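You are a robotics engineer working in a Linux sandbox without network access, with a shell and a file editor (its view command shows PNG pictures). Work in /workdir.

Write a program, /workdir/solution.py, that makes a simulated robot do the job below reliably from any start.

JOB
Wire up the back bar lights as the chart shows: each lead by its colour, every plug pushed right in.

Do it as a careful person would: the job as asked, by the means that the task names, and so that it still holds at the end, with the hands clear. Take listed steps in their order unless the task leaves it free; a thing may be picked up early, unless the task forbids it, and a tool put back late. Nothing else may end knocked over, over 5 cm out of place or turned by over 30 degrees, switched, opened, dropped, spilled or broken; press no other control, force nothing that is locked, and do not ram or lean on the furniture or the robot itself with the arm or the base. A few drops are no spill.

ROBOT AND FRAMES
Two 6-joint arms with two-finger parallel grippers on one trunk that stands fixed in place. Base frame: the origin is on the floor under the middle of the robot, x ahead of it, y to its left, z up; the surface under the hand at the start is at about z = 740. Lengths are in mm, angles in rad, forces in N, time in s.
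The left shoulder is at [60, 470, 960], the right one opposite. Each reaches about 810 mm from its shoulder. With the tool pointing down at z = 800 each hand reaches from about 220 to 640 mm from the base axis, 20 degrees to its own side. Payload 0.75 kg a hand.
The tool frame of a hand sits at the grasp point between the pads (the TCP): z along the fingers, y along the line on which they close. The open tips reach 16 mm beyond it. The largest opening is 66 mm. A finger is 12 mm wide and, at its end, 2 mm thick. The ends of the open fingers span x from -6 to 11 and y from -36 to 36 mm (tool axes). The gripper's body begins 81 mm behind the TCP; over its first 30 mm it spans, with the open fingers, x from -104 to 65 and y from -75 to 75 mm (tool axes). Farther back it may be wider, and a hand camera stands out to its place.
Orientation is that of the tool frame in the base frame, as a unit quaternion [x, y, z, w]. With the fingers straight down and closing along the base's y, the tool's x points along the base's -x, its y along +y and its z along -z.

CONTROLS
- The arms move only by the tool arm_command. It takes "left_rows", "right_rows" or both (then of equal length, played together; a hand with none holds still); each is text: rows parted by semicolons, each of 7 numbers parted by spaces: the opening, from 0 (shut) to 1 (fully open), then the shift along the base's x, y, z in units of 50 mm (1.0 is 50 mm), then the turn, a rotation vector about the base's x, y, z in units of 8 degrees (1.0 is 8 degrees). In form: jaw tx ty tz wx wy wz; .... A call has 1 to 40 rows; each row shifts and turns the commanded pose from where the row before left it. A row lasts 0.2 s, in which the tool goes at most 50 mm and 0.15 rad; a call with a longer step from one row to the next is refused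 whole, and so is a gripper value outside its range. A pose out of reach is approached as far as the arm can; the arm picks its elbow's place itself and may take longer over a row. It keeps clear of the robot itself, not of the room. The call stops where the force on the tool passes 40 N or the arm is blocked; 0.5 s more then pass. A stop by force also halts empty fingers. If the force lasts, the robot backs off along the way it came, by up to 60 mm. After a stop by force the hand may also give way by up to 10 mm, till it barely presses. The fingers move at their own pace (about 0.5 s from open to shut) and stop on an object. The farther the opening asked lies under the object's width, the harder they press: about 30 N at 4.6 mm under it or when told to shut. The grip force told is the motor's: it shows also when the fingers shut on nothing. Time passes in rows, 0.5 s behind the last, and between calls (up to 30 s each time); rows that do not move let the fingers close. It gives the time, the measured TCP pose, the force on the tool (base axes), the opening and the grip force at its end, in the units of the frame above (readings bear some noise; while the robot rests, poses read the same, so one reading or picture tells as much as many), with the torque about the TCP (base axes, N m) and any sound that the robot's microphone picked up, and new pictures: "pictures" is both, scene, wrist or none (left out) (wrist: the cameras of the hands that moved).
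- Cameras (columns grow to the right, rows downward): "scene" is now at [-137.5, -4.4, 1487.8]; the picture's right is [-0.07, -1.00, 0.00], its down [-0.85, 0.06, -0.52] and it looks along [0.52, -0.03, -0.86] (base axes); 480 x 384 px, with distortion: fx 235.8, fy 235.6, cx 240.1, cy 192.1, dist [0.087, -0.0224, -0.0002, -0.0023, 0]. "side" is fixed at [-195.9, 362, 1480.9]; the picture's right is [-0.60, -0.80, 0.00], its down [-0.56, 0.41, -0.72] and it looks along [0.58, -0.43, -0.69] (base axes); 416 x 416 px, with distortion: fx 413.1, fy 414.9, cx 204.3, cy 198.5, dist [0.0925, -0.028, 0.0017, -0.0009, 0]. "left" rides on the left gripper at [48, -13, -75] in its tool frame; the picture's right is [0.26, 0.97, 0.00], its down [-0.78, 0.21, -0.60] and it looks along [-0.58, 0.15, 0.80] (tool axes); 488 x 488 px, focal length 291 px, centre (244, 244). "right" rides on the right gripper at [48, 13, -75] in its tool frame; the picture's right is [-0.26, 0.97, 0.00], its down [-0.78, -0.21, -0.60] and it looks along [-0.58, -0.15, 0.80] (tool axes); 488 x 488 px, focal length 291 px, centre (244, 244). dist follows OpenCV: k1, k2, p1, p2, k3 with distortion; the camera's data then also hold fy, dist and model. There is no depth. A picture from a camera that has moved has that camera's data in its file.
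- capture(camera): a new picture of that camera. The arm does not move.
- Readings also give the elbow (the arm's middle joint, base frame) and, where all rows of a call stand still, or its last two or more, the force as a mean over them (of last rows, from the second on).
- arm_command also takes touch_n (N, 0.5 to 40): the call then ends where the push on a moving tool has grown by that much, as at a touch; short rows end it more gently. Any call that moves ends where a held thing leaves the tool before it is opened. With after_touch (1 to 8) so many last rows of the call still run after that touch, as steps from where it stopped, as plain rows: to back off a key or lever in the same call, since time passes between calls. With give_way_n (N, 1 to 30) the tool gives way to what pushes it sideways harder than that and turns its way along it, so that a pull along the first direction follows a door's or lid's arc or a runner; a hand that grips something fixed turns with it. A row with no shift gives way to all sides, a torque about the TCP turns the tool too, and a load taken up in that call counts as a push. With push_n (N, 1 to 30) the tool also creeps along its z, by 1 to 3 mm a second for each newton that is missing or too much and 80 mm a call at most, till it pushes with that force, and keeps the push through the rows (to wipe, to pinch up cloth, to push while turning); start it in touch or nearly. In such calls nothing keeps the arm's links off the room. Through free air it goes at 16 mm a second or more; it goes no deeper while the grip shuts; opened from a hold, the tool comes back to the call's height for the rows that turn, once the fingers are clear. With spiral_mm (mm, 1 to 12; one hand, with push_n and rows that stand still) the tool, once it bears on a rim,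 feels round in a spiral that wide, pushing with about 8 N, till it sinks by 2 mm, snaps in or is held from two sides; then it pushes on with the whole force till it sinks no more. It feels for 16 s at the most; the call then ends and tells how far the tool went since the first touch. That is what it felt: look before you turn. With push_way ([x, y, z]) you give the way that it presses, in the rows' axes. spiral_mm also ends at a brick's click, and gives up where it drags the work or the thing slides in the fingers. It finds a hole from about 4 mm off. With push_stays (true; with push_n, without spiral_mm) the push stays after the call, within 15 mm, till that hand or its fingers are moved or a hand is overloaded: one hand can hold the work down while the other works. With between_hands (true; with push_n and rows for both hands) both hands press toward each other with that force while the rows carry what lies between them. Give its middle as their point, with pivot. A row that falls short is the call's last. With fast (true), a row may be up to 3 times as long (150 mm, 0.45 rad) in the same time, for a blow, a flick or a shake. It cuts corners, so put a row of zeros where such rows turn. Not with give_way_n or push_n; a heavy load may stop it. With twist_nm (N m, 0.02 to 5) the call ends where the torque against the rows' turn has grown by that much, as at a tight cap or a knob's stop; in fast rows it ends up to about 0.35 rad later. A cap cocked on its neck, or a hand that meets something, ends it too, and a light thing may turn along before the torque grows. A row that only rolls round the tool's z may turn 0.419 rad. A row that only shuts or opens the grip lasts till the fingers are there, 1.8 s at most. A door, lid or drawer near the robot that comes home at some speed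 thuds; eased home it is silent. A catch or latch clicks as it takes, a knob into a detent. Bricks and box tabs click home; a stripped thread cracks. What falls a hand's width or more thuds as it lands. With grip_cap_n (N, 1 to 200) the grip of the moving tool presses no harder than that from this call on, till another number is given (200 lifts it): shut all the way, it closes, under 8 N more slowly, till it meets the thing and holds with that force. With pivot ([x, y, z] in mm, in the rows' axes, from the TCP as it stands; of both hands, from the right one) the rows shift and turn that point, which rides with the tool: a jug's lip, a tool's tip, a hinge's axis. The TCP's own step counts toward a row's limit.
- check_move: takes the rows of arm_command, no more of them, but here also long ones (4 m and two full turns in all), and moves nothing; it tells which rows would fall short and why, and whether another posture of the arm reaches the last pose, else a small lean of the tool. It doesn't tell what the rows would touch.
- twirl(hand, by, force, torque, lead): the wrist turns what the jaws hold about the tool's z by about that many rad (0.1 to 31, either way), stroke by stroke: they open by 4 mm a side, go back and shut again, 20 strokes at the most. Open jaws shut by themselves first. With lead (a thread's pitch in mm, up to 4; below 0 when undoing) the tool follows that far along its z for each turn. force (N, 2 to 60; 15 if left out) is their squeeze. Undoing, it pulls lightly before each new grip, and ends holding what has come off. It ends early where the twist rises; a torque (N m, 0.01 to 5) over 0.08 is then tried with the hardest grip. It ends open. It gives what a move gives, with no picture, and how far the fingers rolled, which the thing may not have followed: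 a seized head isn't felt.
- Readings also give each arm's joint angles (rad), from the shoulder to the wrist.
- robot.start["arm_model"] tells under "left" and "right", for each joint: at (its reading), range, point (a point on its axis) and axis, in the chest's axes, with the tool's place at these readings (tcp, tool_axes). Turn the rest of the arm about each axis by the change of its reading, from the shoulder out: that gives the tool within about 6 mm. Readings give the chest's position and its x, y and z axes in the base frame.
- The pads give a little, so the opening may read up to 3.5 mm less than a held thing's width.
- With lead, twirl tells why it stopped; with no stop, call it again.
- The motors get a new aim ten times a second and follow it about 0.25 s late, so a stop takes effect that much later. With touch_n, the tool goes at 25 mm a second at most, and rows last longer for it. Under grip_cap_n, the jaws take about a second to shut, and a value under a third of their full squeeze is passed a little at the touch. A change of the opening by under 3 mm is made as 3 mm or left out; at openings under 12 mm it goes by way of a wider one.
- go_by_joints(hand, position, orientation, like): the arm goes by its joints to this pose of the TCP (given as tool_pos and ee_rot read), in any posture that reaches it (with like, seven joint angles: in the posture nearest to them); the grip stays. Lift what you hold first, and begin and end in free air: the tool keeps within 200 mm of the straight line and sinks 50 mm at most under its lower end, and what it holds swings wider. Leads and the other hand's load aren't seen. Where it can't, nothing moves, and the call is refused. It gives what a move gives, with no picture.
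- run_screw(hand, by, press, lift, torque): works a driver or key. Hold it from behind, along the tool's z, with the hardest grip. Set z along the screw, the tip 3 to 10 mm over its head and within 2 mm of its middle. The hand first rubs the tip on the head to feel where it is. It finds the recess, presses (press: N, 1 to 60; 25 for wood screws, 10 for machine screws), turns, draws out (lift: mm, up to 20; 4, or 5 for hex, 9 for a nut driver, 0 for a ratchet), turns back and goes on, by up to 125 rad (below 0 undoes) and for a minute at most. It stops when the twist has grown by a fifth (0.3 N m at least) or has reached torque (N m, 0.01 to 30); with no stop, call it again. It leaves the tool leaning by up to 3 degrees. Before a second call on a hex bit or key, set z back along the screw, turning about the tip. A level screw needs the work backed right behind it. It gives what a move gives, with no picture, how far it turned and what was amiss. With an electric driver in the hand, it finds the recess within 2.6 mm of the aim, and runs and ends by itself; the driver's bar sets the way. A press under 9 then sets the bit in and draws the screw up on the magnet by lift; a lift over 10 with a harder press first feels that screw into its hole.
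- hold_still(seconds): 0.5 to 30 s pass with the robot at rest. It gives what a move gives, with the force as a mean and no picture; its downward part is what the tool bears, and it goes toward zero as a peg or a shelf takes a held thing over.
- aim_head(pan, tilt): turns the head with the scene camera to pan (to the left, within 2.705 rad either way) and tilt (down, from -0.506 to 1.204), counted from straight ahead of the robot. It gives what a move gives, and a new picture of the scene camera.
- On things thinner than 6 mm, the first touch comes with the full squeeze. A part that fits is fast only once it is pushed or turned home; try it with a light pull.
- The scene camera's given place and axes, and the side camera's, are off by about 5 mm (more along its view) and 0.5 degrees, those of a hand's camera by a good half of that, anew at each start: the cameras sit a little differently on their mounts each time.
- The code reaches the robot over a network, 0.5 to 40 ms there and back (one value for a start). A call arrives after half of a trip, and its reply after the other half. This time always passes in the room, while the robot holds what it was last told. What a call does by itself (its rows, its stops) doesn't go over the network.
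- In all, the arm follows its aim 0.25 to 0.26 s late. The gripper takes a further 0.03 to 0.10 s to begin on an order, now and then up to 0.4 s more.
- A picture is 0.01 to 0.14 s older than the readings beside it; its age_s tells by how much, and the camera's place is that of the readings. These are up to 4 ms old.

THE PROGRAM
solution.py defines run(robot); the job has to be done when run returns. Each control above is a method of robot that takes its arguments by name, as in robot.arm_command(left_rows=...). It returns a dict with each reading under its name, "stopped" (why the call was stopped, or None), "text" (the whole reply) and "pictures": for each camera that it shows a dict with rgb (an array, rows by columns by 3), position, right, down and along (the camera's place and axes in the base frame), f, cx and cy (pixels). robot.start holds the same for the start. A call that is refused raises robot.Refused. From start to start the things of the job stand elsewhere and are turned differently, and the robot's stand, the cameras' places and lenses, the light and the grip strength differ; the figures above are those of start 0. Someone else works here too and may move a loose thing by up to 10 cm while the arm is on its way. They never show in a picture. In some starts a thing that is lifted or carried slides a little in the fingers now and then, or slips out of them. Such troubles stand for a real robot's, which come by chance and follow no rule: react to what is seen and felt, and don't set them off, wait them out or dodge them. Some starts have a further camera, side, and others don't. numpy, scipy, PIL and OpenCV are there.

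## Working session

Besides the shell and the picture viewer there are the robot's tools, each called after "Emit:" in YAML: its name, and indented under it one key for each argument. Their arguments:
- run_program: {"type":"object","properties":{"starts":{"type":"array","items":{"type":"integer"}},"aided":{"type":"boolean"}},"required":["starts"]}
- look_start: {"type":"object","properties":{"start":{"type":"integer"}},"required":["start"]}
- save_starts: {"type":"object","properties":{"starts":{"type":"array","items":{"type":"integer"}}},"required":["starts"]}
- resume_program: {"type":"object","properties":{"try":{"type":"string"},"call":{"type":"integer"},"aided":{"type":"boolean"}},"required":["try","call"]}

Start 0 reads:
time: 0.0
left_tool_pos: [366.7, 200.7, 1035.9]
left_ee_rot: [0.002, 1.0, 0.005, -0.005]
left_ft_force: [0.6, 0.3, -0.3]
left_moment: [0.02, -0.04, 0.0]
left_width: 66.1
left_finger_force: 0.0
left_joint angles: [0.721, 0.176, 0.0, 1.426, 0.0, 1.555, 0.717]
left_elbow: [144.0, 396.0, 1244.9]
right_tool_pos: [325.0, -138.2, 1048.1]
right_ee_rot: [-0.002, 1.0, -0.007, -0.004]
right_ft_force: [0.3, 0.0, -0.5]
right_moment: [-0.02, 0.03, -0.04]
right_width: 66.1
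right_finger_force: 0.2
right_joint angles: [0.897, 0.237, 0.0, 1.3, -0.002, 1.621, 0.894]
right_elbow: [139.8, -370.0, 1238.0]
chest position: [0.0, -0.0, 960.0]
chest axes: [[1.0, -0.0004, 0.0], [0.0004, 1.0, 0.0], [0.0, 0.0, 1.0]]
head pan, tilt: [-0.065, 1.028]
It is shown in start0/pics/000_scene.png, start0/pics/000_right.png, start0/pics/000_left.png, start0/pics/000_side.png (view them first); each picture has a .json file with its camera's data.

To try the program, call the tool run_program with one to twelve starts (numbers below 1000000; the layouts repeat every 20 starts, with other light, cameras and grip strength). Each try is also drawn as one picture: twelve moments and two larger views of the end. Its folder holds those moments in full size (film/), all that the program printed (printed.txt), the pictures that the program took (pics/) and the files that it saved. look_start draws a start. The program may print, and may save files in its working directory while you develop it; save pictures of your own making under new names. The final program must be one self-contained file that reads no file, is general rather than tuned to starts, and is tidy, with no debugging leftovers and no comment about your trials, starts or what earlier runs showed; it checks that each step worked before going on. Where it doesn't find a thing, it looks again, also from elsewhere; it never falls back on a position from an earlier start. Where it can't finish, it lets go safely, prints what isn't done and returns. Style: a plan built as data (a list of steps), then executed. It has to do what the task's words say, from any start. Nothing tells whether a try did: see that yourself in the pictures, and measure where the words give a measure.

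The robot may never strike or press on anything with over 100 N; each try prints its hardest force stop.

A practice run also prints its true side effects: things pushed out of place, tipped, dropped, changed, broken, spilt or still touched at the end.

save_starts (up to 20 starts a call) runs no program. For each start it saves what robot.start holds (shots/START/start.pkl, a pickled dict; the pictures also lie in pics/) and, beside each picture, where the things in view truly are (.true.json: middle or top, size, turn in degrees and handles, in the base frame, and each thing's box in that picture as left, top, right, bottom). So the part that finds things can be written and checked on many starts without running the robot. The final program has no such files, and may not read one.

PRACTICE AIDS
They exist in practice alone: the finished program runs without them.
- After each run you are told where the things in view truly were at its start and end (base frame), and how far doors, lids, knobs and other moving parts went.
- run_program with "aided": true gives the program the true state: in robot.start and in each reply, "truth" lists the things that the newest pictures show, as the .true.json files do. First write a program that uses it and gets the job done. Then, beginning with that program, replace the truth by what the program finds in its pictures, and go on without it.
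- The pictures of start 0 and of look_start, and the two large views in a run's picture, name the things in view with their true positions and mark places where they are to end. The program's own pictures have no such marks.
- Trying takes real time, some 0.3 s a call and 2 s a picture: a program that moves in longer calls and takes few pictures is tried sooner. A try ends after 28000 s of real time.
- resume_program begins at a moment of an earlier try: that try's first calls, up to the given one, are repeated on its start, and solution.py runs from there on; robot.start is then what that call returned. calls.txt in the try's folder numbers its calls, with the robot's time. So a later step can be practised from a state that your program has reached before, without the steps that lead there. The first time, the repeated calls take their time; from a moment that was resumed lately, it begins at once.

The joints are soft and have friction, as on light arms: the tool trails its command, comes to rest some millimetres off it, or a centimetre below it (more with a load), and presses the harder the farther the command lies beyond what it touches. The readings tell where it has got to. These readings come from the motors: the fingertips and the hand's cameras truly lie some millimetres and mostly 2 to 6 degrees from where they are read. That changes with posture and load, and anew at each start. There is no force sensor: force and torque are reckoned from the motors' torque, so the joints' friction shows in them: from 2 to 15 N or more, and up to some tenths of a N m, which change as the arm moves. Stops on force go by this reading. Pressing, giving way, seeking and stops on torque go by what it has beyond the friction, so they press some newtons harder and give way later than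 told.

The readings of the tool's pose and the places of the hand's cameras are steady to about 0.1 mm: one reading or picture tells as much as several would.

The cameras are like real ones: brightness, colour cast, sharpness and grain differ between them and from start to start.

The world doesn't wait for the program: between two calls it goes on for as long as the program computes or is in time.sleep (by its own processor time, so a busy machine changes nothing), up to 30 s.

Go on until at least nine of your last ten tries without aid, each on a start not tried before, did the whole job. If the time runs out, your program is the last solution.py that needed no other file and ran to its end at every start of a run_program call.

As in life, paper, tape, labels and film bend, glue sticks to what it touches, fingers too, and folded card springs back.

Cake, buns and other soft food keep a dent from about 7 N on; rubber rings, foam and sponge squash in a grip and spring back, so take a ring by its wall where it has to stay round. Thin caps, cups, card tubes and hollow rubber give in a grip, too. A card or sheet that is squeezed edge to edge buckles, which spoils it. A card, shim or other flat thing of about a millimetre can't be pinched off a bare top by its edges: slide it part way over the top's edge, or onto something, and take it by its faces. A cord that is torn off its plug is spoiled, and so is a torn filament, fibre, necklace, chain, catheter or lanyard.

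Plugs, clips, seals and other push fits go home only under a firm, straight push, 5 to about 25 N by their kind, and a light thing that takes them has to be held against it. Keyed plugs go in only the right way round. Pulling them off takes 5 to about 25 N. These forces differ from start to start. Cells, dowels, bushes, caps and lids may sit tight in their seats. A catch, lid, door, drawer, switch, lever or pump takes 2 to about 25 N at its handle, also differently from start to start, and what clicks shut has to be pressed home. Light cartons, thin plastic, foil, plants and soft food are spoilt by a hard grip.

```bash
cd /workdir; ls -laR . | head -50; for f in start0/pics/*.json; do echo $f; cat $f; echo; done; nproc; python3 -V; python3 -c "import cv2, scipy, numpy; print(cv2.__version__, scipy.__version__, numpy.__version__)"
```

```text
.:
total 16
drwxr-xr-x  4 agent agent 4096 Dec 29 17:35 .
drwxr-xr-x 22 root  root  4096 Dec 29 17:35 ..
drwxr-xr-x  2 agent agent 4096 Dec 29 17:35 pics
drwxr-xr-x  3 agent agent 4096 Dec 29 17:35 start0

./pics:
total 8
drwxr-xr-x 2 agent agent 4096 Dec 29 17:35 .
drwxr-xr-x 4 agent agent 4096 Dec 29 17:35 ..

./start0:
total 12
drwxr-xr-x 3 agent agent 4096 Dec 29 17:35 .
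drwxr-xr-x 4 agent agent 4096 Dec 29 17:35 ..
drwxr-xr-x 2 agent agent 4096 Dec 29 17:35 pics

./start0/pics:
total 1224
drwxr-xr-x 2 agent agent   4096 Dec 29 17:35 .
drwxr-xr-x 3 agent agent   4096 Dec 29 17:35 ..
-rw-r--r-- 1 agent agent    195 Jan  1  1970 000_left.json
-rw-r--r-- 1 agent agent 351292 Jan  1  1970 000_left.png
-rw-r--r-- 1 agent agent    199 Jan  1  1970 000_right.json
-rw-r--r-- 1 agent agent 355771 Jan  1  1970 000_right.png
-rw-r--r-- 1 agent agent    276 Jan  1  1970 000_scene.json
-rw-r--r-- 1 agent agent 266054 Jan  1  1970 000_scene.png
-rw-r--r-- 1 agent agent    276 Jan  1  1970 000_side.json
-rw-r--r-- 1 agent agent 252835 Jan  1  1970 000_side.png
start0/pics/000_left.json
{"position": [319.7, 187.1, 1111.3], "right": [-0.253, 0.9674, 0.0133], "down": [0.7825, 0.1964, 0.5908], "along": [0.5689, 0.1598, -0.8067], "f": 290.8, "cx": 244.0, "cy": 244.0, "age_s": 0.037}
start0/pics/000_right.json
{"position": [276.8, -123.5, 1123.1], "right": [0.2533, 0.9673, -0.0154], "down": [0.7813, -0.1951, 0.5929], "along": [0.5705, -0.1622, -0.8051], "f": 290.8, "cx": 244.0, "cy": 244.0, "age_s": 0.047}
start0/pics/000_scene.json
{"position": [-137.5, -4.4, 1487.8], "right": [-0.0652, -0.9979, 0.0], "down": [-0.8546, 0.0559, -0.5162], "along": [0.5151, -0.0337, -0.8565], "f": 235.8, "cx": 240.1, "cy": 192.1, "fy": 235.6, "dist": [0.087, -0.0224, -0.0002, -0.0023, 0], "model": "radial", "age_s": 0.045}
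start0/pics/000_side.json
{"position": [-195.9, 362.0, 1480.9], "right": [-0.5965, -0.8026, 0.0], "down": [-0.5565, 0.4136, -0.7206], "along": [0.5784, -0.4299, -0.6933], "f": 413.1, "cx": 204.3, "cy": 198.5, "fy": 414.9, "dist": [0.0925, -0.028, 0.0017, -0.0009, 0], "model": "radial", "age_s": 0.021}
2
Python 3.13.15
4.12.0 1.16.1 2.3.5
```

View /workdir/start0/pics/000_scene.png

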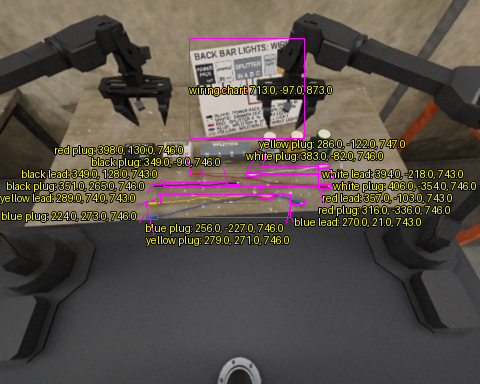

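View /workdir/start0/pics/000_right.png

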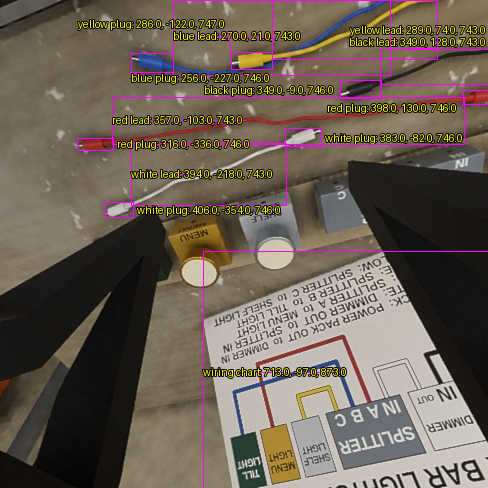

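View /workdir/start0/pics/000_left.png

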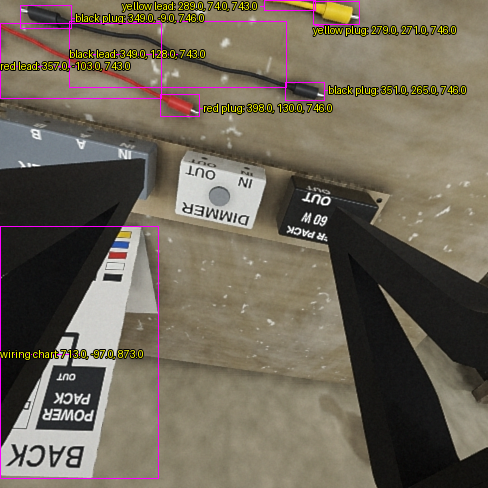

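View /workdir/start0/pics/000_side.png

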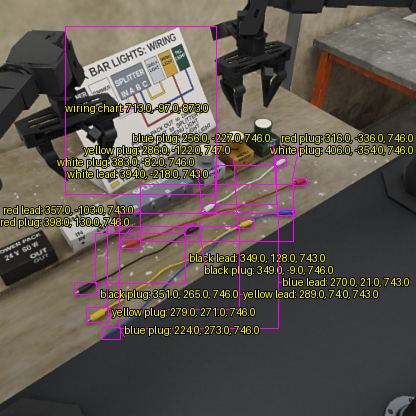

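Emit:
save_starts:
  starts: [0,1,2,3,4,5,6,7,8,9,10,11,12,13,14,15,16,17,18,19]

```text
shots/0: start.pkl, pics/000_scene.true.json, pics/000_right.true.json, pics/000_left.true.json, pics/000_side.true.json
shots/1: start.pkl, pics/000_scene.true.json, pics/000_right.true.json, pics/000_left.true.json, pics/000_side.true.json
shots/2: start.pkl, pics/000_scene.true.json, pics/000_right.true.json, pics/000_left.true.json, pics/000_side.true.json
shots/3: start.pkl, pics/000_scene.true.json, pics/000_right.true.json, pics/000_left.true.json, pics/000_side.true.json
shots/4: start.pkl, pics/000_scene.true.json, pics/000_right.true.json, pics/000_left.true.json, pics/000_side.true.json
shots/5: start.pkl, pics/000_scene.true.json, pics/000_right.true.json, pics/000_left.true.json, pics/000_side.true.json
shots/6: start.pkl, pics/000_scene.true.json, pics/000_right.true.json, pics/000_left.true.json, pics/000_side.true.json
shots/7: start.pkl, pics/000_scene.true.json, pics/000_right.true.json, pics/000_left.true.json, pics/000_side.true.json
shots/8: start.pkl, pics/000_scene.true.json, pics/000_right.true.json, pics/000_left.true.json, pics/000_side.true.json
shots/9: start.pkl, pics/000_scene.true.json, pics/000_right.true.json, pics/000_left.true.json, pics/000_side.true.json
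shots/10: start.pkl, pics/000_scene.true.json, pics/000_right.true.json, pics/000_left.true.json, pics/000_side.true.json
shots/11: start.pkl, pics/000_scene.true.json, pics/000_right.true.json, pics/000_left.true.json, pics/000_side.true.json
shots/12: start.pkl, pics/000_scene.true.json, pics/000_right.true.json, pics/000_left.true.json, pics/000_side.true.json
shots/13: start.pkl, pics/000_scene.true.json, pics/000_right.true.json, pics/000_left.true.json, pics/000_side.true.json
shots/14: start.pkl, pics/000_scene.true.json, pics/000_right.true.json, pics/000_left.true.json, pics/000_side.true.json
shots/15: start.pkl, pics/000_scene.true.json, pics/000_right.true.json, pics/000_left.true.json, pics/000_side.true.json
shots/16: start.pkl, pics/000_scene.true.json, pics/000_right.true.json, pics/000_left.true.json, pics/000_side.true.json
shots/17: start.pkl, pics/000_scene.true.json, pics/000_right.true.json, pics/000_left.true.json, pics/000_side.true.json
shots/18: start.pkl, pics/000_scene.true.json, pics/000_right.true.json, pics/000_left.true.json, pics/000_side.true.json
shots/19: start.pkl, pics/000_scene.true.json, pics/000_right.true.json, pics/000_left.true.json, pics/000_side.true.json
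```

```bash
cd /workdir; ls shots/*/pics | head -40; cat shots/0/pics/000_scene.true.json; echo; python3 -c "
import pickle
d=pickle.load(open('shots/0/start.pkl','rb'))
for k,v in d.items():
    if k=='pictures':
        for c,p in v.items(): print(c,{a:(b if a!='rgb' else b.shape) for a,b in p.items()})
    else: print(k,repr(v))
"
```

```text
shots/0/pics:
000_left.json
000_left.png
000_left.true.json
000_right.json
000_right.png
000_right.true.json
000_scene.json
000_scene.png
000_scene.true.json
000_side.json
000_side.png
000_side.true.json

shots/1/pics:
000_left.json
000_left.png
000_left.true.json
000_right.json
000_right.png
000_right.true.json
000_scene.json
000_scene.png
000_scene.true.json
000_side.json
000_side.png
000_side.true.json

shots/10/pics:
000_left.json
000_left.png
000_left.true.json
000_right.json
000_right.png
000_right.true.json
000_scene.json
000_scene.png
000_scene.true.json
000_side.json
000_side.png
{"time_s": 0.0, "things": [{"name": "black lead", "centre": [349.0, 128.0, 743.0], "corners": [[349.0, 12.0, 746.0], [349.0, 12.0, 746.0], [351.0, 244.0, 746.0], [351.0, 244.0, 746.0]], "top_z": 747.0, "box": [164, 182, 227, 186]}, {"name": "black plug", "centre": [351.0, 265.0, 746.0], "size": [13.0, 13.0, 46.0], "yaw": -1.0, "tilt": 90, "foot_top_z": [739.0, 754.0], "box": [151, 184, 164, 187]}, {"name": "black plug", "centre": [349.0, -9.0, 746.0], "size": [13.0, 13.0, 46.0], "yaw": 0.0, "tilt": 90, "foot_top_z": [739.0, 754.0], "box": [227, 181, 239, 184]}, {"name": "white lead", "centre": [394.0, -218.0, 743.0], "corners": [[404.0, -333.0, 746.0], [404.0, -333.0, 746.0], [385.0, -102.0, 746.0], [385.0, -102.0, 746.0]], "top_z": 747.0, "box": [259, 166, 318, 174]}, {"name": "white plug", "centre": [383.0, -82.0, 746.0], "size": [13.0, 13.0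, 46.0], "yaw": 4.0, "tilt": 90, "foot_top_z": [739.0, 754.0], "box": [246, 172, 259, 176]}, {"name": "white plug", "centre": [406.0, -354.0, 746.0], "size": [13.0, 13.0, 46.0], "yaw": 5.0, "tilt": 90, "foot_top_z": [739.0, 754.0], "box": [318, 164, 329, 168]}, {"name": "red lead", "centre": [357.0, -103.0, 743.0], "corners": [[320.0, -316.0, 746.0], [395.0, 110.0, 746.0], [395.0, 110.0, 746.0], [320.0, -316.0, 746.0]], "top_z": 747.0, "box": [201, 173, 318, 186]}, {"name": "red plug", "centre": [398.0, 130.0, 746.0], "size": [13.0, 13.0, 46.0], "yaw": -15.0, "tilt": 90, "foot_top_z": [740.0, 753.0], "box": [190, 171, 202, 175]}, {"name": "red plug", "centre": [316.0, -336.0, 746.0], "size": [13.0, 13.0, 46.0], "yaw": -6.0, "tilt": 90, "foot_top_z": [740.0, 753.0], "box": [318, 184, 330, 188]}, {"name": "blue lead", "centre": [270.0, 21.0, 743.0], "corners": [[266.0, -209.0, 746.0], [266.0, -209.0, 746.0], [228.0, 252.0, 746.0], [228.0, 252.0, 746.0]], "top_z": 747.0, "box": [157, 194, 290, 217]}, {"name": "blue plug", "centre": [224.0, 273.0, 746.0], "size": [13.0, 13.0, 46.0], "yaw": -142.0, "tilt": 90, "foot_top_z": [740.0, 753.0], "box": [143, 215, 157, 219]}, {"name": "blue plug", "centre": [256.0, -227.0, 746.0], "size": [13.0, 13.0, 46.0], "yaw": -25.0, "tilt": 90, "foot_top_z": [740.0, 753.0], "box": [290, 199, 304, 204]}, {"name": "yellow lead", "centre": [289.0, 74.0, 743.0], "corners": [[289.0, -101.0, 747.0], [289.0, -101.0, 747.0], [280.0, 250.0, 746.0], [280.0, 250.0, 746.0]], "top_z": 747.0, "box": [160, 194, 259, 203]}, {"name": "yellow plug", "centre": [279.0, 271.0, 746.0], "size": [13.0, 13.0, 46.0], "yaw": -177.0, "tilt": 90, "foot_top_z": [739.0, 754.0], "box": [146, 201, 161, 205]}, {"name": "yellow plug", "centre": [286.0, -122.0, 747.0], "size": [13.0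, 13.0, 46.0], "yaw": 176.0, "tilt": 89, "foot_top_z": [739.0, 754.0], "box": [259, 194, 272, 198]}, {"name": "wiring chart", "centre": [713.0, -97.0, 873.0], "size": [420.0, 193.0, 265.0], "yaw": -79.0, "tilt": 0, "foot_top_z": [740.0, 1005.0], "box": [189, 38, 304, 138]}]}
stopped None
text 'time: 0.0\nleft_tool_pos: [366.7, 200.7, 1035.9]\nleft_ee_rot: [0.002, 1.0, 0.005, -0.005]\nleft_ft_force: [0.6, 0.3, -0.3]\nleft_moment: [0.02, -0.04, 0.0]\nleft_width: 66.1\nleft_finger_force: 0.0\nleft_joint angles: [0.721, 0.176, 0.0, 1.426, 0.0, 1.555, 0.717]\nleft_elbow: [144.0, 396.0, 1244.9]\nright_tool_pos: [325.0, -138.2, 1048.1]\nright_ee_rot: [-0.002, 1.0, -0.007, -0.004]\nright_ft_force: [0.3, 0.0, -0.5]\nright_moment: [-0.02, 0.03, -0.04]\nright_width: 66.1\nright_finger_force: 0.2\nright_joint angles: [0.897, 0.237, 0.0, 1.3, -0.002, 1.621, 0.894]\nright_elbow: [139.8, -370.0, 1238.0]\nchest position: [0.0, -0.0, 960.0]\nchest axes: [[1.0, -0.0004, 0.0], [0.0004, 1.0, 0.0], [0.0, 0.0, 1.0]]\nhead pan, tilt: [-0.065, 1.028]'
time 0.0
left_tool_pos [366.7, 200.7, 1035.9]
left_ee_rot [0.002, 1.0, 0.005, -0.005]
left_ft_force [0.6, 0.3, -0.3]
left_moment [0.02, -0.04, 0.0]
left_width 66.1
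left_finger_force 0.0
left_joint angles [0.721, 0.176, 0.0, 1.426, 0.0, 1.555, 0.717]
left_elbow [144.0, 396.0, 1244.9]
right_tool_pos [325.0, -138.2, 1048.1]
right_ee_rot [-0.002, 1.0, -0.007, -0.004]
right_ft_force [0.3, 0.0, -0.5]
right_moment [-0.02, 0.03, -0.04]
right_width 66.1
right_finger_force 0.2
right_joint angles [0.897, 0.237, 0.0, 1.3, -0.002, 1.621, 0.894]
right_elbow [139.8, -370.0, 1238.0]
chest position [0.0, -0.0, 960.0]
chest axes [[1.0, -0.0004, 0.0], [0.0004, 1.0, 0.0], [0.0, 0.0, 1.0]]
head pan, tilt [-0.065, 1.028]
scene {'position': array([-137.5,   -4.4, 1487.8]), 'right': array([-0.0652, -0.9979,  0.    ]), 'down': array([-0.8546,  0.0559, -0.5162]), 'along': array([ 0.5151, -0.0337, -0.8565]), 'f': 235.8, 'cx': 240.1, 'cy': 192.1, 'fy': 235.6, 'dist': array([ 0.087 , -0.0224, -0.0002, -0.0023,  0.    ]), 'model': 'radial', 'age_s': 0.045, 'rgb': (384, 480, 3)}
right {'position': array([ 276.8, -123.5, 1123.1]), 'right': array([ 0.2533,  0.9673, -0.0154]), 'down': array([ 0.7813, -0.1951,  0.5929]), 'along': array([ 0.5705, -0.1622, -0.8051]), 'f': 290.8, 'cx': 244.0, 'cy': 244.0, 'age_s': 0.047, 'rgb': (488, 488, 3)}
left {'position': array([ 319.7,  187.1, 1111.3]), 'right': array([-0.253 ,  0.9674,  0.0133]), 'down': array([0.7825, 0.1964, 0.5908]), 'along': array([ 0.5689,  0.1598, -0.8067]), 'f': 290.8, 'cx': 244.0, 'cy': 244.0, 'age_s': 0.037, 'rgb': (488, 488, 3)}
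side {'position': array([-195.9,  362. , 1480.9]), 'right': array([-0.5965, -0.8026,  0.    ]), 'down': array([-0.5565,  0.4136, -0.7206]), 'along': array([ 0.5784, -0.4299, -0.6933]), 'f': 413.1, 'cx': 204.3, 'cy': 198.5, 'fy': 414.9, 'dist': array([ 0.0925, -0.028 ,  0.0017, -0.0009,  0.    ]), 'model': 'radial', 'age_s': 0.021, 'rgb': (416, 416, 3)}
arm_model {'left': {'at': [0.72134, 0.17645, 0.0, 1.42506, -0.0007, 1.55544, 0.71803], 'range': [[-3.05433, 3.05433], [-1.81514, 1.22173], [0.0, 0.0], [0.03491, 3.10669], [-3.05433, 3.05433], [-1.8326, 2.19911], [-3.05433, 3.05433]], 'point': [[60.0, 470.0, -48.1], [60.0, 470.0, 0.0], [60.0, 470.0, 0.0], [143.6, 396.5, 284.9], [293.7, 264.5, 278.7], [368.7, 198.5, 275.6], [367.6, 199.6, 170.9]], 'axis': [[0.0, 0.0, -1.0], [0.6604, 0.7509, 0.0], [0.0, 0.0, 0.0], [0.6604, 0.7509, 0.0], [-0.7505, 0.6601, 0.0308], [0.6604, 0.7509, 0.0008], [0.0111, -0.0108, 0.9999]], 'slides': [False, False, False, False, False, False, False], 'tcp': [366.6, 200.6, 75.9], 'tool_axes': [[-0.9999, 0.0025, 0.0103], [0.0026, 0.9999, 0.0108], [-0.0103, 0.0108, -0.9999]]}, 'right': {'at': [0.89797, 0.23702, 0.0, 1.29957, -0.0014, 1.62176, 0.89343], 'range': [[-3.05433, 3.05433], [-1.81514, 1.22173], [0.0, 0.0], [0.03491, 3.10669], [-3.05433, 3.05433], [-1.8326, 2.19911], [-3.05433, 3.05433]], 'point': [[60.0, -470.0, -48.0], [60.0, -470.0, 0.0], [60.0, -470.0, 0.0], [140.0, -369.6, 277.6], [264.5, -213.3, 284.5], [326.8, -135.2, 287.9], [325.9, -136.6, 183.1]], 'axis': [[0.0, 0.0, 1.0], [-0.782, 0.6232, 0.0], [0.0, 0.0, 0.0], [-0.782, 0.6232, 0.0], [0.6229, 0.7816, 0.0341], [-0.782, 0.6233, -0.0014], [-0.0094, -0.0139, -0.9999]], 'slides': [False, False, False, False, False, False, False], 'tcp': [325.0, -138.0, 88.2], 'tool_axes': [[-1.0, -0.0036,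 0.0086], [-0.0037, 0.9999, -0.0139], [-0.0086, -0.0139, -0.9999]]}}
```

```bash
cd /workdir; ls; mkdir -p v; python3 -c "
import cv2, numpy as np
for cam,s in (('scene',1),('right',1),('left',1)):
    for part in range(2):
        ims=[cv2.imread(f'shots/{i}/pics/000_{cam}.png') for i in range(part*10,part*10+10)]
        if cam=='scene':
            ims=[cv2.resize(im[20:260,80:400],None,fx=1.5,fy=1.5,interpolation=cv2.INTER_CUBIC) for im in ims]
        print([im.shape for im in ims][:3])
        ims+= [np.zeros_like(ims[0])]*2
        cv2.imwrite(f'v/{cam}_{part}.png',np.vstack([np.hstack(ims[r*4:r*4+4]) for r in range(3)]))
"
```

```text
pics
shots
start0
[(360, 480, 3), (360, 480, 3), (360, 480, 3)]
[(360, 480, 3), (360, 480, 3), (360, 480, 3)]
[(488, 488, 3), (488, 488, 3), (488, 488, 3)]
[(488, 488, 3), (488, 488, 3), (488, 488, 3)]
[(488, 488, 3), (488, 488, 3), (488, 488, 3)]
[(488, 488, 3), (488, 488, 3), (488, 488, 3)]
```

View /workdir/v/scene_0.png

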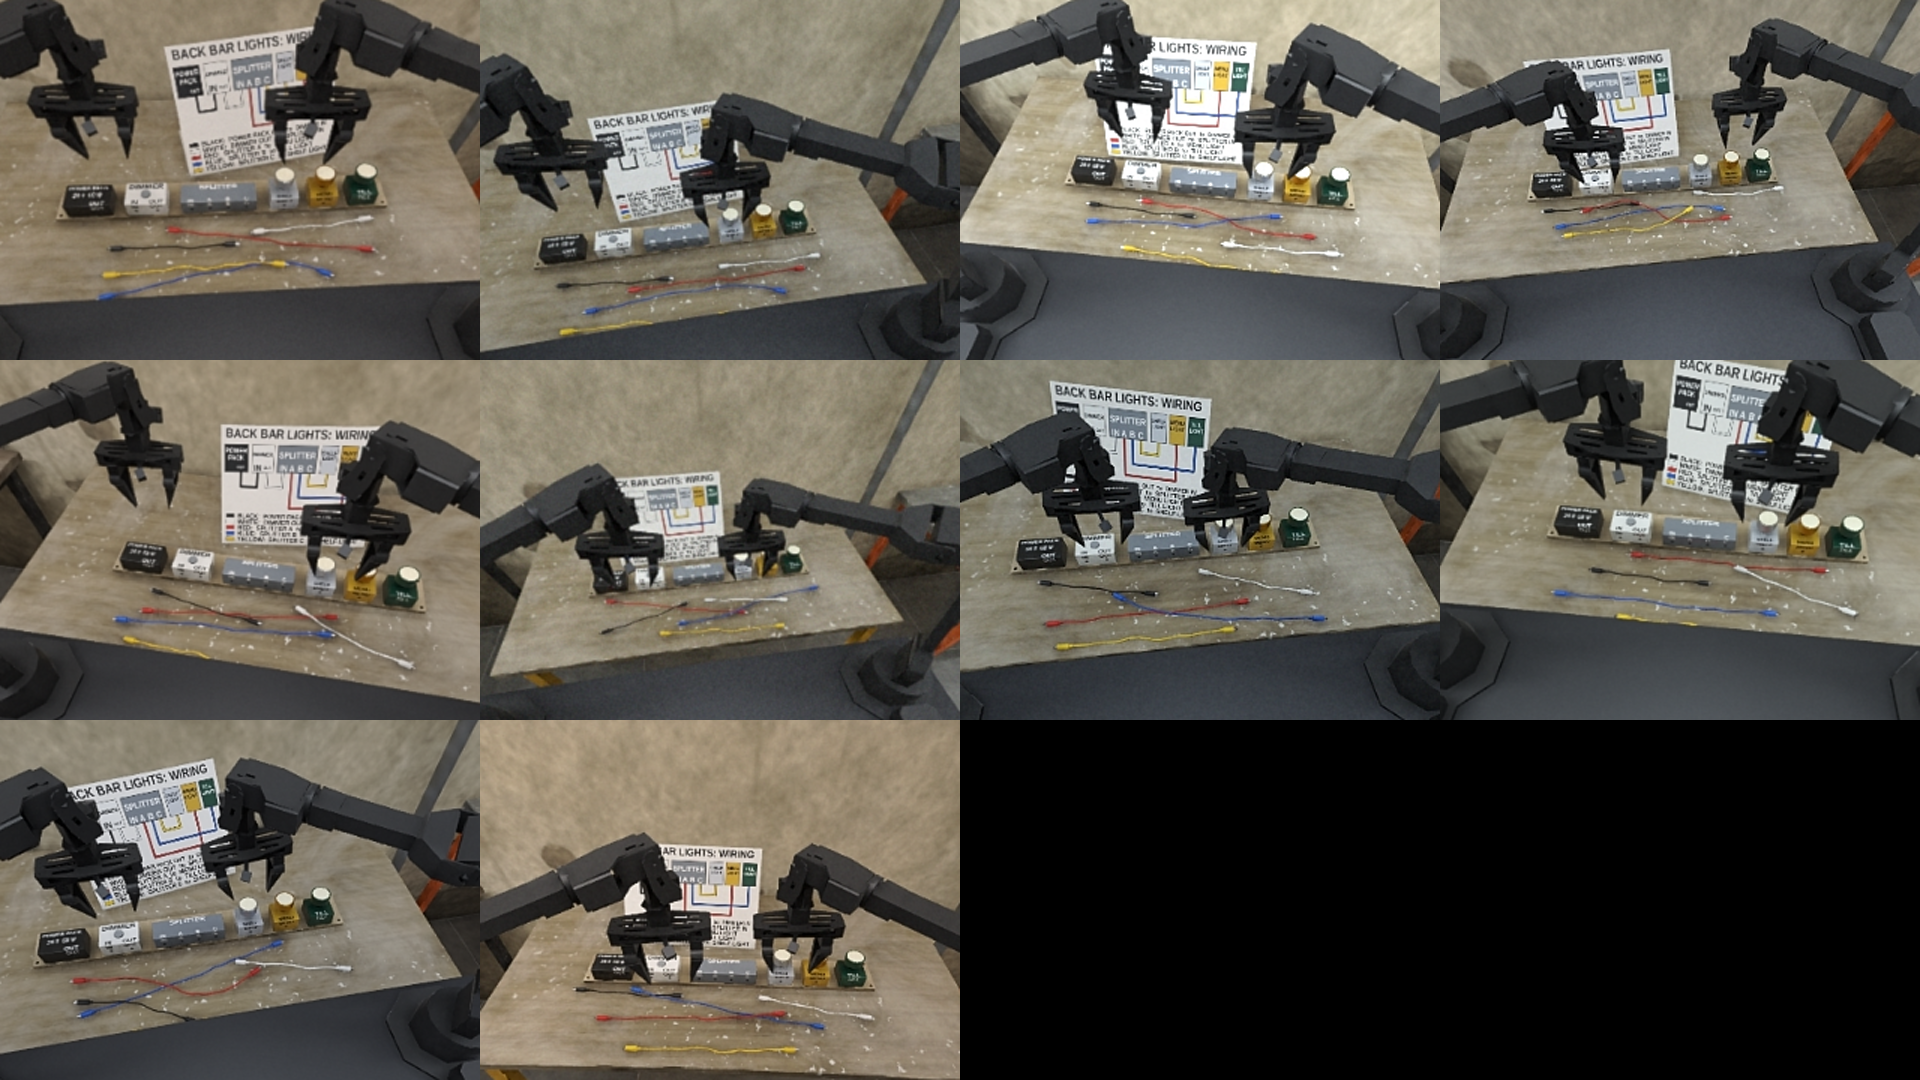

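View /workdir/v/scene_1.png

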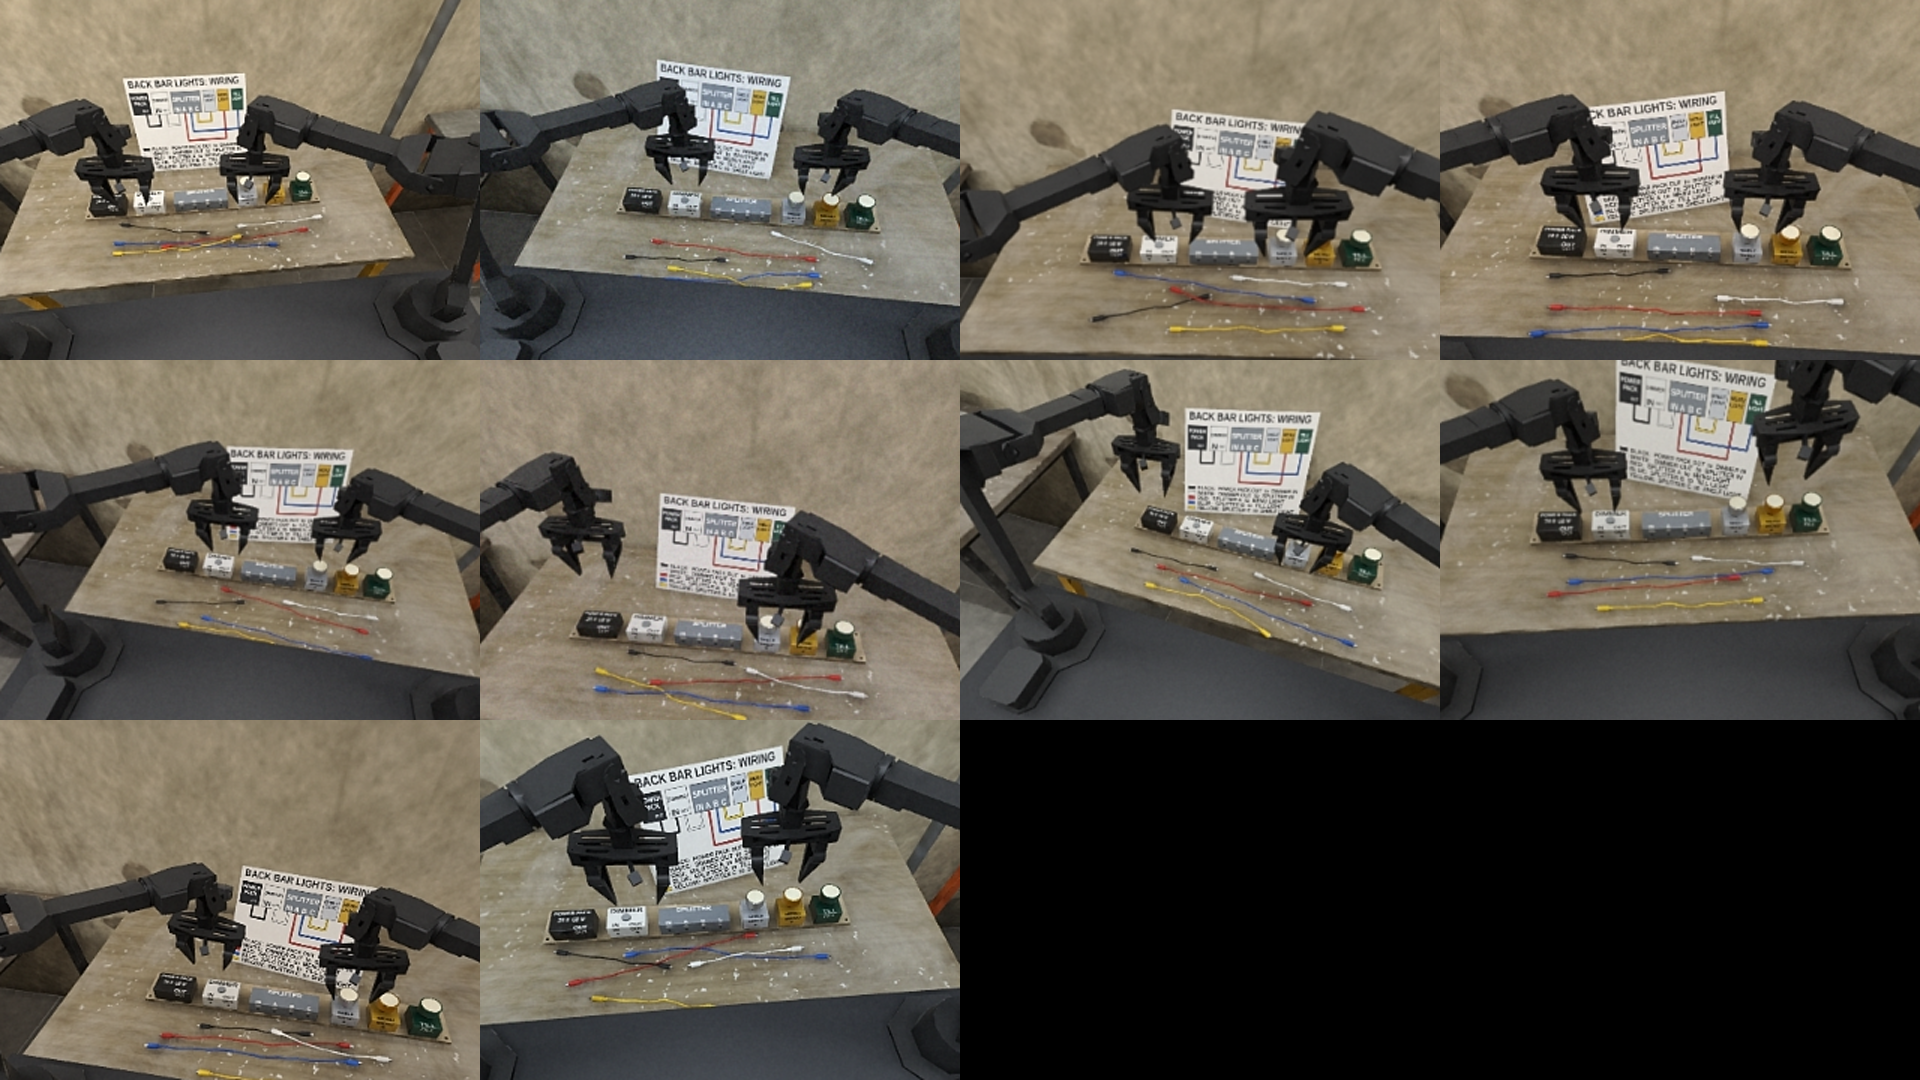

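View /workdir/v/right_0.png

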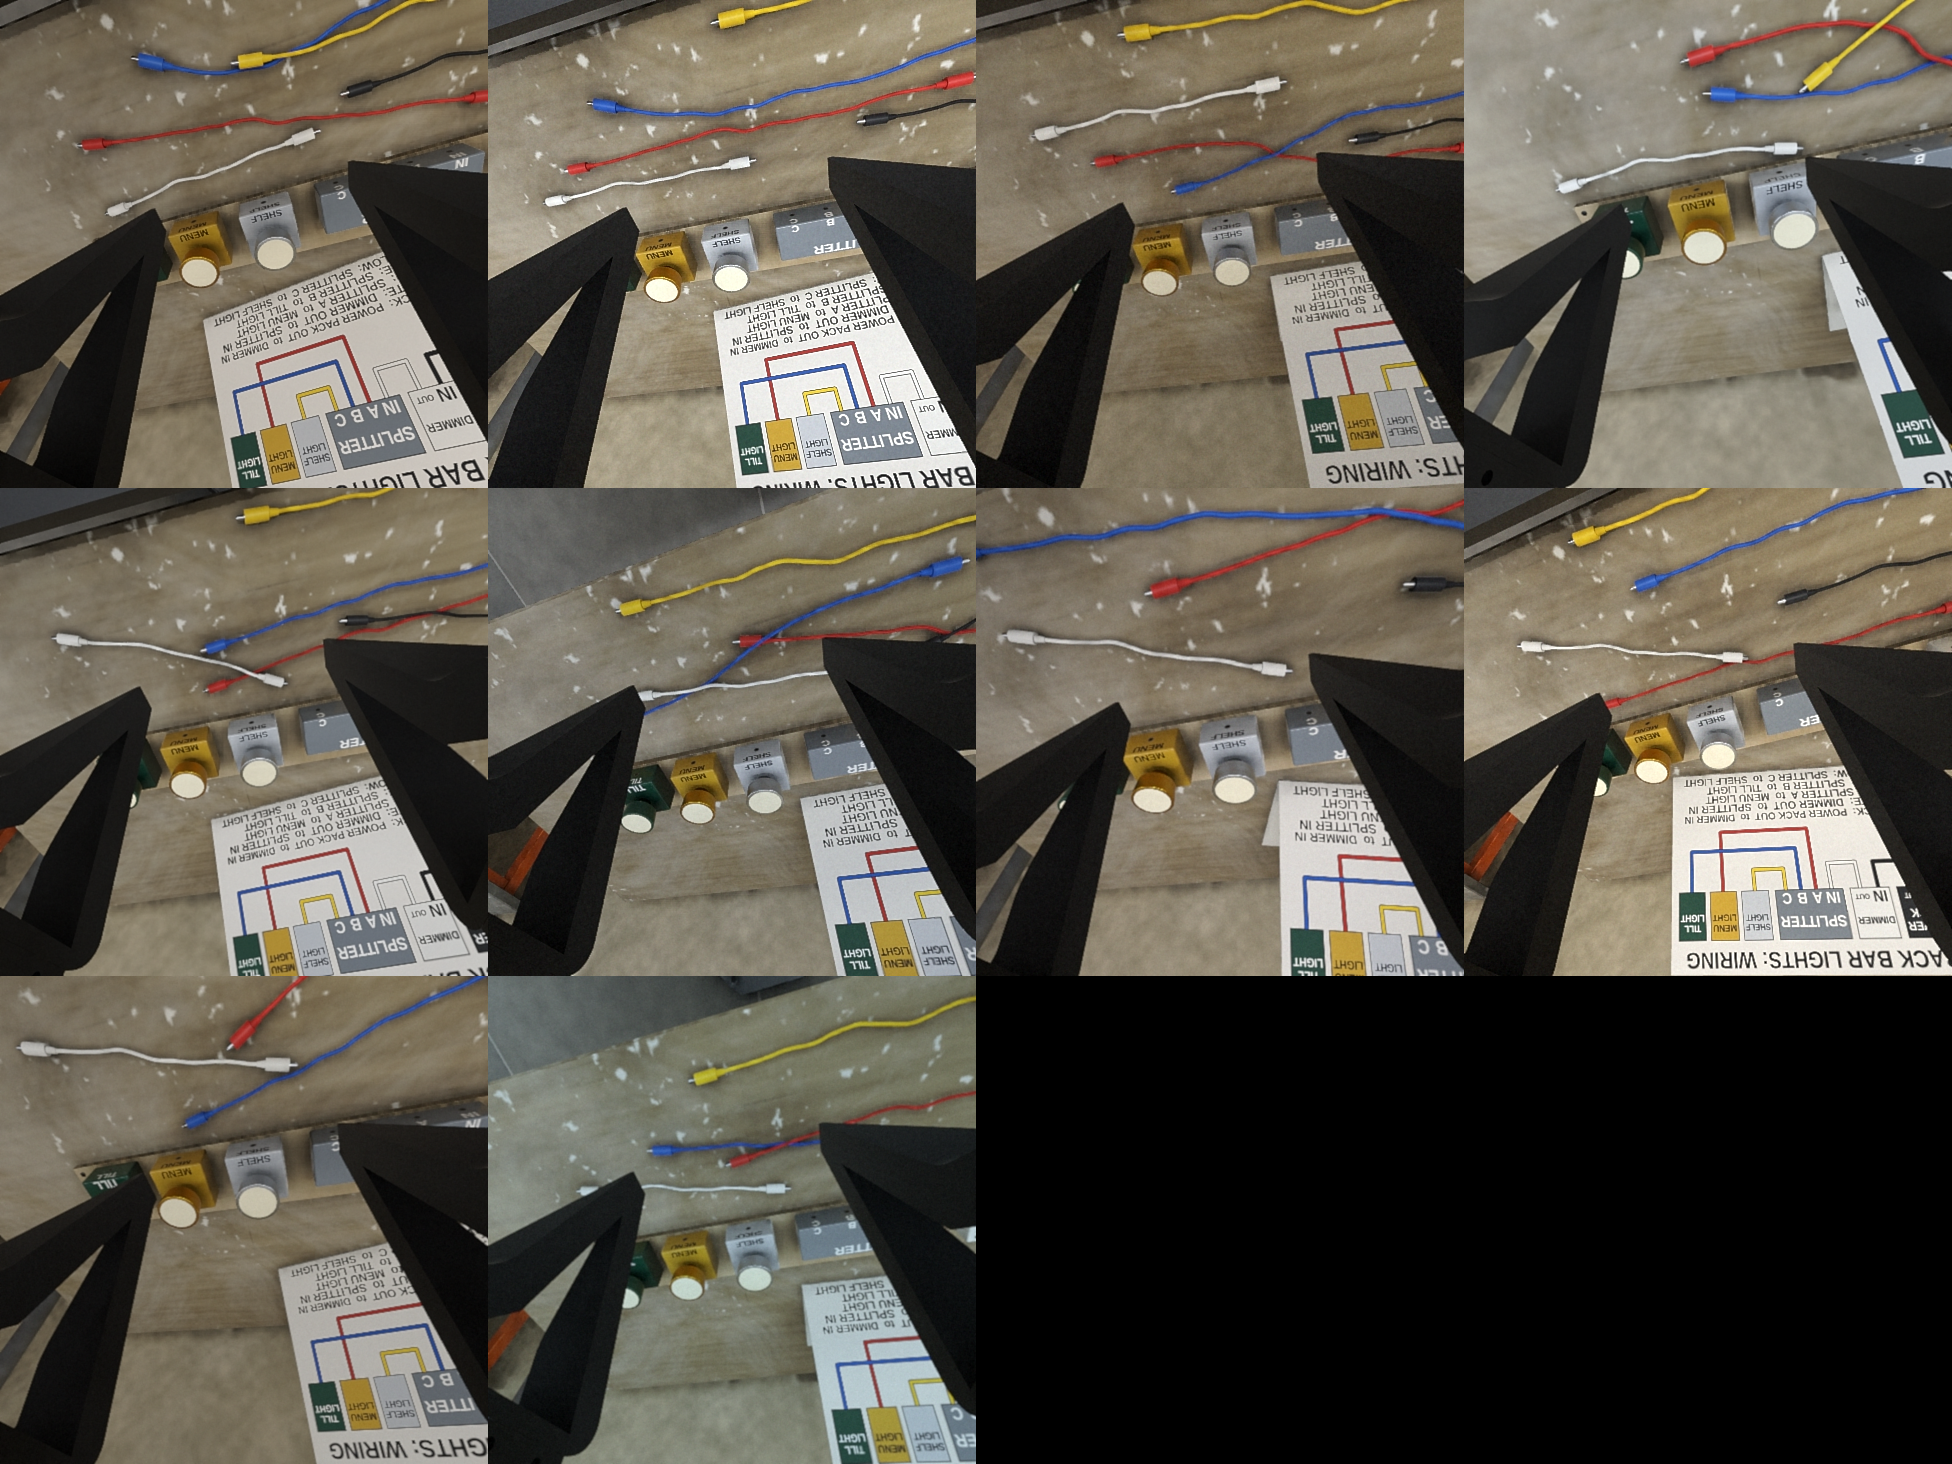

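```bash
cd /workdir; python3 -c "
import json,glob,pickle
for i in range(20):
    d=pickle.load(open(f'shots/{i}/start.pkl','rb'))
    T={}
    for f in glob.glob(f'shots/{i}/pics/*.true.json'):
        for t in json.load(open(f))['things']:
            T[(t['name'],tuple(t['centre']))]=t
    print(i, list(d['pictures']), d['left_tool_pos'], d['right_tool_pos'], d['chest position'], round(d['pictures']['scene']['f']), round(d['pictures']['left']['f']), d['pictures']['scene']['position'])
    print('   ', ' '.join(f\"{k[0][:3]}{tuple(int(x) for x in k[1])}\" for k in sorted(T) if 'lead' not in k[0]))
"
```

```text
0 ['scene', 'right', 'left', 'side'] [366.7, 200.7, 1035.9] [325.0, -138.2, 1048.1] [0.0, -0.0, 960.0] 236 291 [-137.5   -4.4 1487.8]
    bla(349, -9, 746) bla(351, 265, 746) blu(224, 273, 746) blu(256, -227, 746) red(316, -336, 746) red(398, 130, 746) whi(383, -82, 746) whi(406, -354, 746) wir(713, -97, 873) yel(279, 271, 746) yel(286, -122, 747)
1 ['scene', 'right', 'left', 'side'] [311.3, 167.8, 1094.9] [273.3, -92.6, 1055.5] [-0.0, 0.1, 960.1] 204 291 [-133.2  -13.2 1493.8]
    bla(348, 62, 746) bla(372, 334, 746) blu(258, -251, 746) blu(281, 255, 746) red(321, -325, 746) red(327, 148, 746) whi(358, -384, 746) whi(364, -111, 746) yel(213, -85, 746) yel(234, 308, 746)
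2 ['scene', 'right', 'left', 'side'] [370.6, 191.2, 1026.1] [278.3, -76.0, 1046.6] [0.0, 0.0, 960.1] 209 291 [-142.1    7.2 1483.4]
    bla(372, 94, 746) bla(381, 368, 746) blu(324, 358, 746) blu(395, -148, 746) red(338, -241, 746) red(408, 222, 746) whi(290, -24, 746) whi(291, -297, 746) wir(675, 166, 873) yel(215, -151, 746) yel(249, 241, 746)
3 ['scene', 'right', 'left', 'side'] [329.9, 125.4, 1004.2] [398.8, -213.7, 1017.9] [0.1, -0.0, 960.2] 183 291 [-142.4   -6.3 1483.1]
    bla(446, 351, 747) bla(450, 77, 747) blu(383, 309, 746) blu(403, -198, 746) red(364, -213, 747) red(439, 232, 747) whi(464, -410, 746) whi(476, -138, 746) wir(734, 124, 873) yel(348, 282, 746) yel(408, -99, 747)
4 ['scene', 'right', 'left', 'side'] [415.2, 284.7, 1027.9] [276.5, -81.8, 1048.5] [0.2, 0.1, 960.0] 228 291 [-135.4   12.6 1491. ]
    bla(340, 58, 746) bla(392, 327, 746) blu(291, 388, 746) blu(333, -124, 746) red(327, 333, 746) red(389, -137, 746) whi(285, -307, 746) whi(397, -58, 747) yel(208, -45, 746) yel(237, 347, 746)
5 ['scene', 'right', 'left', 'side'] [269.3, 106.1, 1081.7] [318.6, -151.0, 1021.1] [0.1, -0.0, 960.1] 172 291 [-134.3  -11.  1492. ]
    bla(382, 294, 746) bla(461, 32, 746) blu(378, 43, 746) blu(464, -458, 746) red(395, -167, 746) red(509, 292, 746) whi(428, -330, 747) whi(465, -59, 746) yel(318, -288, 746) yel(345, 105, 746)
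6 ['scene', 'right', 'left', 'side'] [332.3, 118.9, 1014.6] [332.4, -115.3, 976.5] [0.0, -0.1, 959.9] 232 291 [-137.5   -7.8 1486.1]
    bla(389, 62, 746) bla(451, 328, 746) blu(265, -351, 746) blu(387, 142, 746) red(325, 299, 746) red(336, -174, 746) whi(346, -343, 746) whi(443, -87, 746) yel(258, 269, 746) yel(259, -124, 746)
7 ['scene', 'right', 'left', 'side'] [319.9, 150.0, 1036.2] [273.2, -91.6, 1058.3] [0.1, -0.1, 960.2] 228 291 [-141.9    6.5 1483.5]
    bla(341, -6, 746) bla(351, 267, 746) blu(270, -172, 746) blu(274, 341, 746) red(407, -298, 746) red(410, 176, 746) whi(293, -355, 746) whi(391, -100, 746) yel(207, -216, 746) yel(224, 177, 746)
8 ['scene', 'right', 'left', 'side'] [324.0, 140.2, 1051.1] [331.5, -118.5, 1037.9] [-0.2, 0.0, 959.9] 226 291 [-137.6  -12.6 1488.7]
    bla(219, 40, 750) bla(317, 292, 746) blu(284, 282, 746) blu(408, -217, 746) red(330, -140, 746) red(382, 305, 746) whi(296, -373, 746) whi(366, -108, 746) yel(212, -225, 746) yel(214, 168, 746)
9 ['scene', 'right', 'left', 'side'] [272.4, 96.8, 1082.7] [336.0, -107.2, 1041.6] [-0.0, -0.1, 960.1] 230 291 [-125.2    2.5 1503.3]
    bla(500, 145, 746) bla(512, 418, 746) blu(409, -240, 746) blu(516, 262, 747) red(414, 332, 746) red(446, -141, 747) whi(444, -369, 746) whi(500, -101, 746) yel(325, 236, 746) yel(335, -157, 746)
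10 ['scene', 'right', 'left', 'side'] [360.9, 208.3, 1005.5] [342.3, -84.0, 1005.9] [0.2, 0.1, 960.0] 178 291 [-136.7   -7.3 1488.9]
    bla(446, 65, 746) bla(507, 332, 746) blu(370, -165, 746) blu(429, 344, 746) red(400, 191, 747) red(420, -282, 746) whi(461, -69, 746) whi(470, -342, 746) yel(389, 343, 746) yel(413, -48, 750)
11 ['scene', 'right', 'left', 'side'] [386.2, 156.8, 976.7] [381.0, -168.3, 976.6] [-0.1, -0.0, 959.9] 192 291 [-138.1    7.2 1487.3]
    bla(280, 333, 746) bla(297, 60, 746) blu(214, 296, 746) blu(271, -212, 746) red(325, -207, 746) red(343, 266, 746) whi(334, -366, 746) whi(408, -102, 746) wir(770, 116, 873) yel(238, -188, 746) yel(254, 200, 746)
12 ['scene', 'right', 'left', 'side'] [344.3, 75.6, 1019.2] [261.9, -121.2, 1079.1] [0.1, 0.1, 959.8] 232 291 [-126.4    2.4 1501.3]
    bla(316, 279, 746) bla(389, 15, 746) blu(385, -255, 746) blu(462, 252, 746) red(363, -374, 746) red(407, 92, 747) whi(440, -348, 746) whi(454, -75, 746) yel(291, 83, 746) yel(306, -310, 746)
13 ['scene', 'right', 'left', 'side'] [313.9, 162.2, 1032.2] [329.5, -125.4, 1024.1] [-0.0, 0.1, 960.0] 239 291 [-130.1    3.  1496.3]
    bla(387, 339, 746) bla(413, 67, 746) blu(228, 337, 746) blu(270, -175, 746) red(296, 312, 746) red(301, -162, 746) whi(339, -86, 746) whi(343, -359, 746) yel(189, 219, 746) yel(225, -168, 746)
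14 ['scene', 'right', 'left', 'side'] [327.8, 131.2, 1026.2] [387.4, -152.5, 975.8] [-0.1, 0.1, 960.0] 173 291 [-139.1   12.1 1487. ]
    bla(308, 363, 746) bla(355, 94, 746) blu(222, -315, 746) blu(272, 196, 746) red(312, -310, 746) red(399, 156, 746) whi(368, -339, 746) whi(383, -66, 746) wir(767, 3, 873) yel(195, -127, 746) yel(235, 262, 746)
15 ['scene', 'right', 'left', 'side'] [418.1, 327.6, 1070.7] [284.1, -48.8, 1061.5] [-0.1, 0.1, 960.1] 230 291 [-124.1    9.2 1505.8]
    bla(450, 49, 746) bla(458, 322, 746) blu(332, -145, 746) blu(333, 368, 746) red(366, 235, 746) red(433, -233, 746) whi(387, -284, 746) whi(430, -15, 746) yel(288, 7, 746) yel(386, 387, 746)
16 ['scene', 'right', 'left', 'side'] [434.8, 357.4, 1015.8] [350.3, -35.2, 975.1] [-0.0, 0.0, 960.0] 193 291 [-142.4   23.  1486.6]
    bla(443, 469, 746) bla(457, 196, 746) blu(324, -243, 746) blu(380, 267, 746) red(405, 357, 746) red(420, -116, 746) whi(441, -225, 746) whi(478, 46, 746) yel(278, -23, 746) yel(325, 361, 746)
17 ['scene', 'right', 'left', 'side'] [393.6, 137.3, 975.9] [348.3, -229.6, 1075.0] [0.0, -0.1, 960.0] 221 291 [-141.    -3.9 1484.3]
    bla(413, -13, 746) bla(448, 258, 746) blu(364, 240, 746) blu(372, -273, 746) red(327, 289, 746) red(357, -183, 746) whi(393, -359, 746) whi(426, -88, 746) yel(279, 162, 746) yel(283, -231, 746)
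18 ['scene', 'right', 'left', 'side'] [370.6, 191.7, 1010.9] [336.6, -104.1, 997.6] [-0.3, -0.1, 959.9] 220 291 [-126.2   15.3 1503.8]
    bla(378, 221, 746) bla(402, -52, 746) blu(295, 340, 746) blu(338, -171, 746) red(331, 315, 746) red(385, -154, 746) whi(362, -245, 746) whi(391, 25, 750) wir(713, -6, 873) yel(243, 187, 746) yel(248, -206, 746)
19 ['scene', 'right', 'left', 'side'] [272.8, 95.5, 1073.2] [318.0, -153.5, 1061.2] [-0.0, -0.1, 960.1] 224 291 [-138.3   -5.7 1487. ]
    bla(345, 101, 746) bla(409, 367, 746) blu(341, -316, 746) blu(390, 190, 746) red(315, 324, 746) red(427, -136, 746) whi(346, 20, 746) whi(372, -252, 746) yel(208, -127, 746) yel(264, 262, 746)
```

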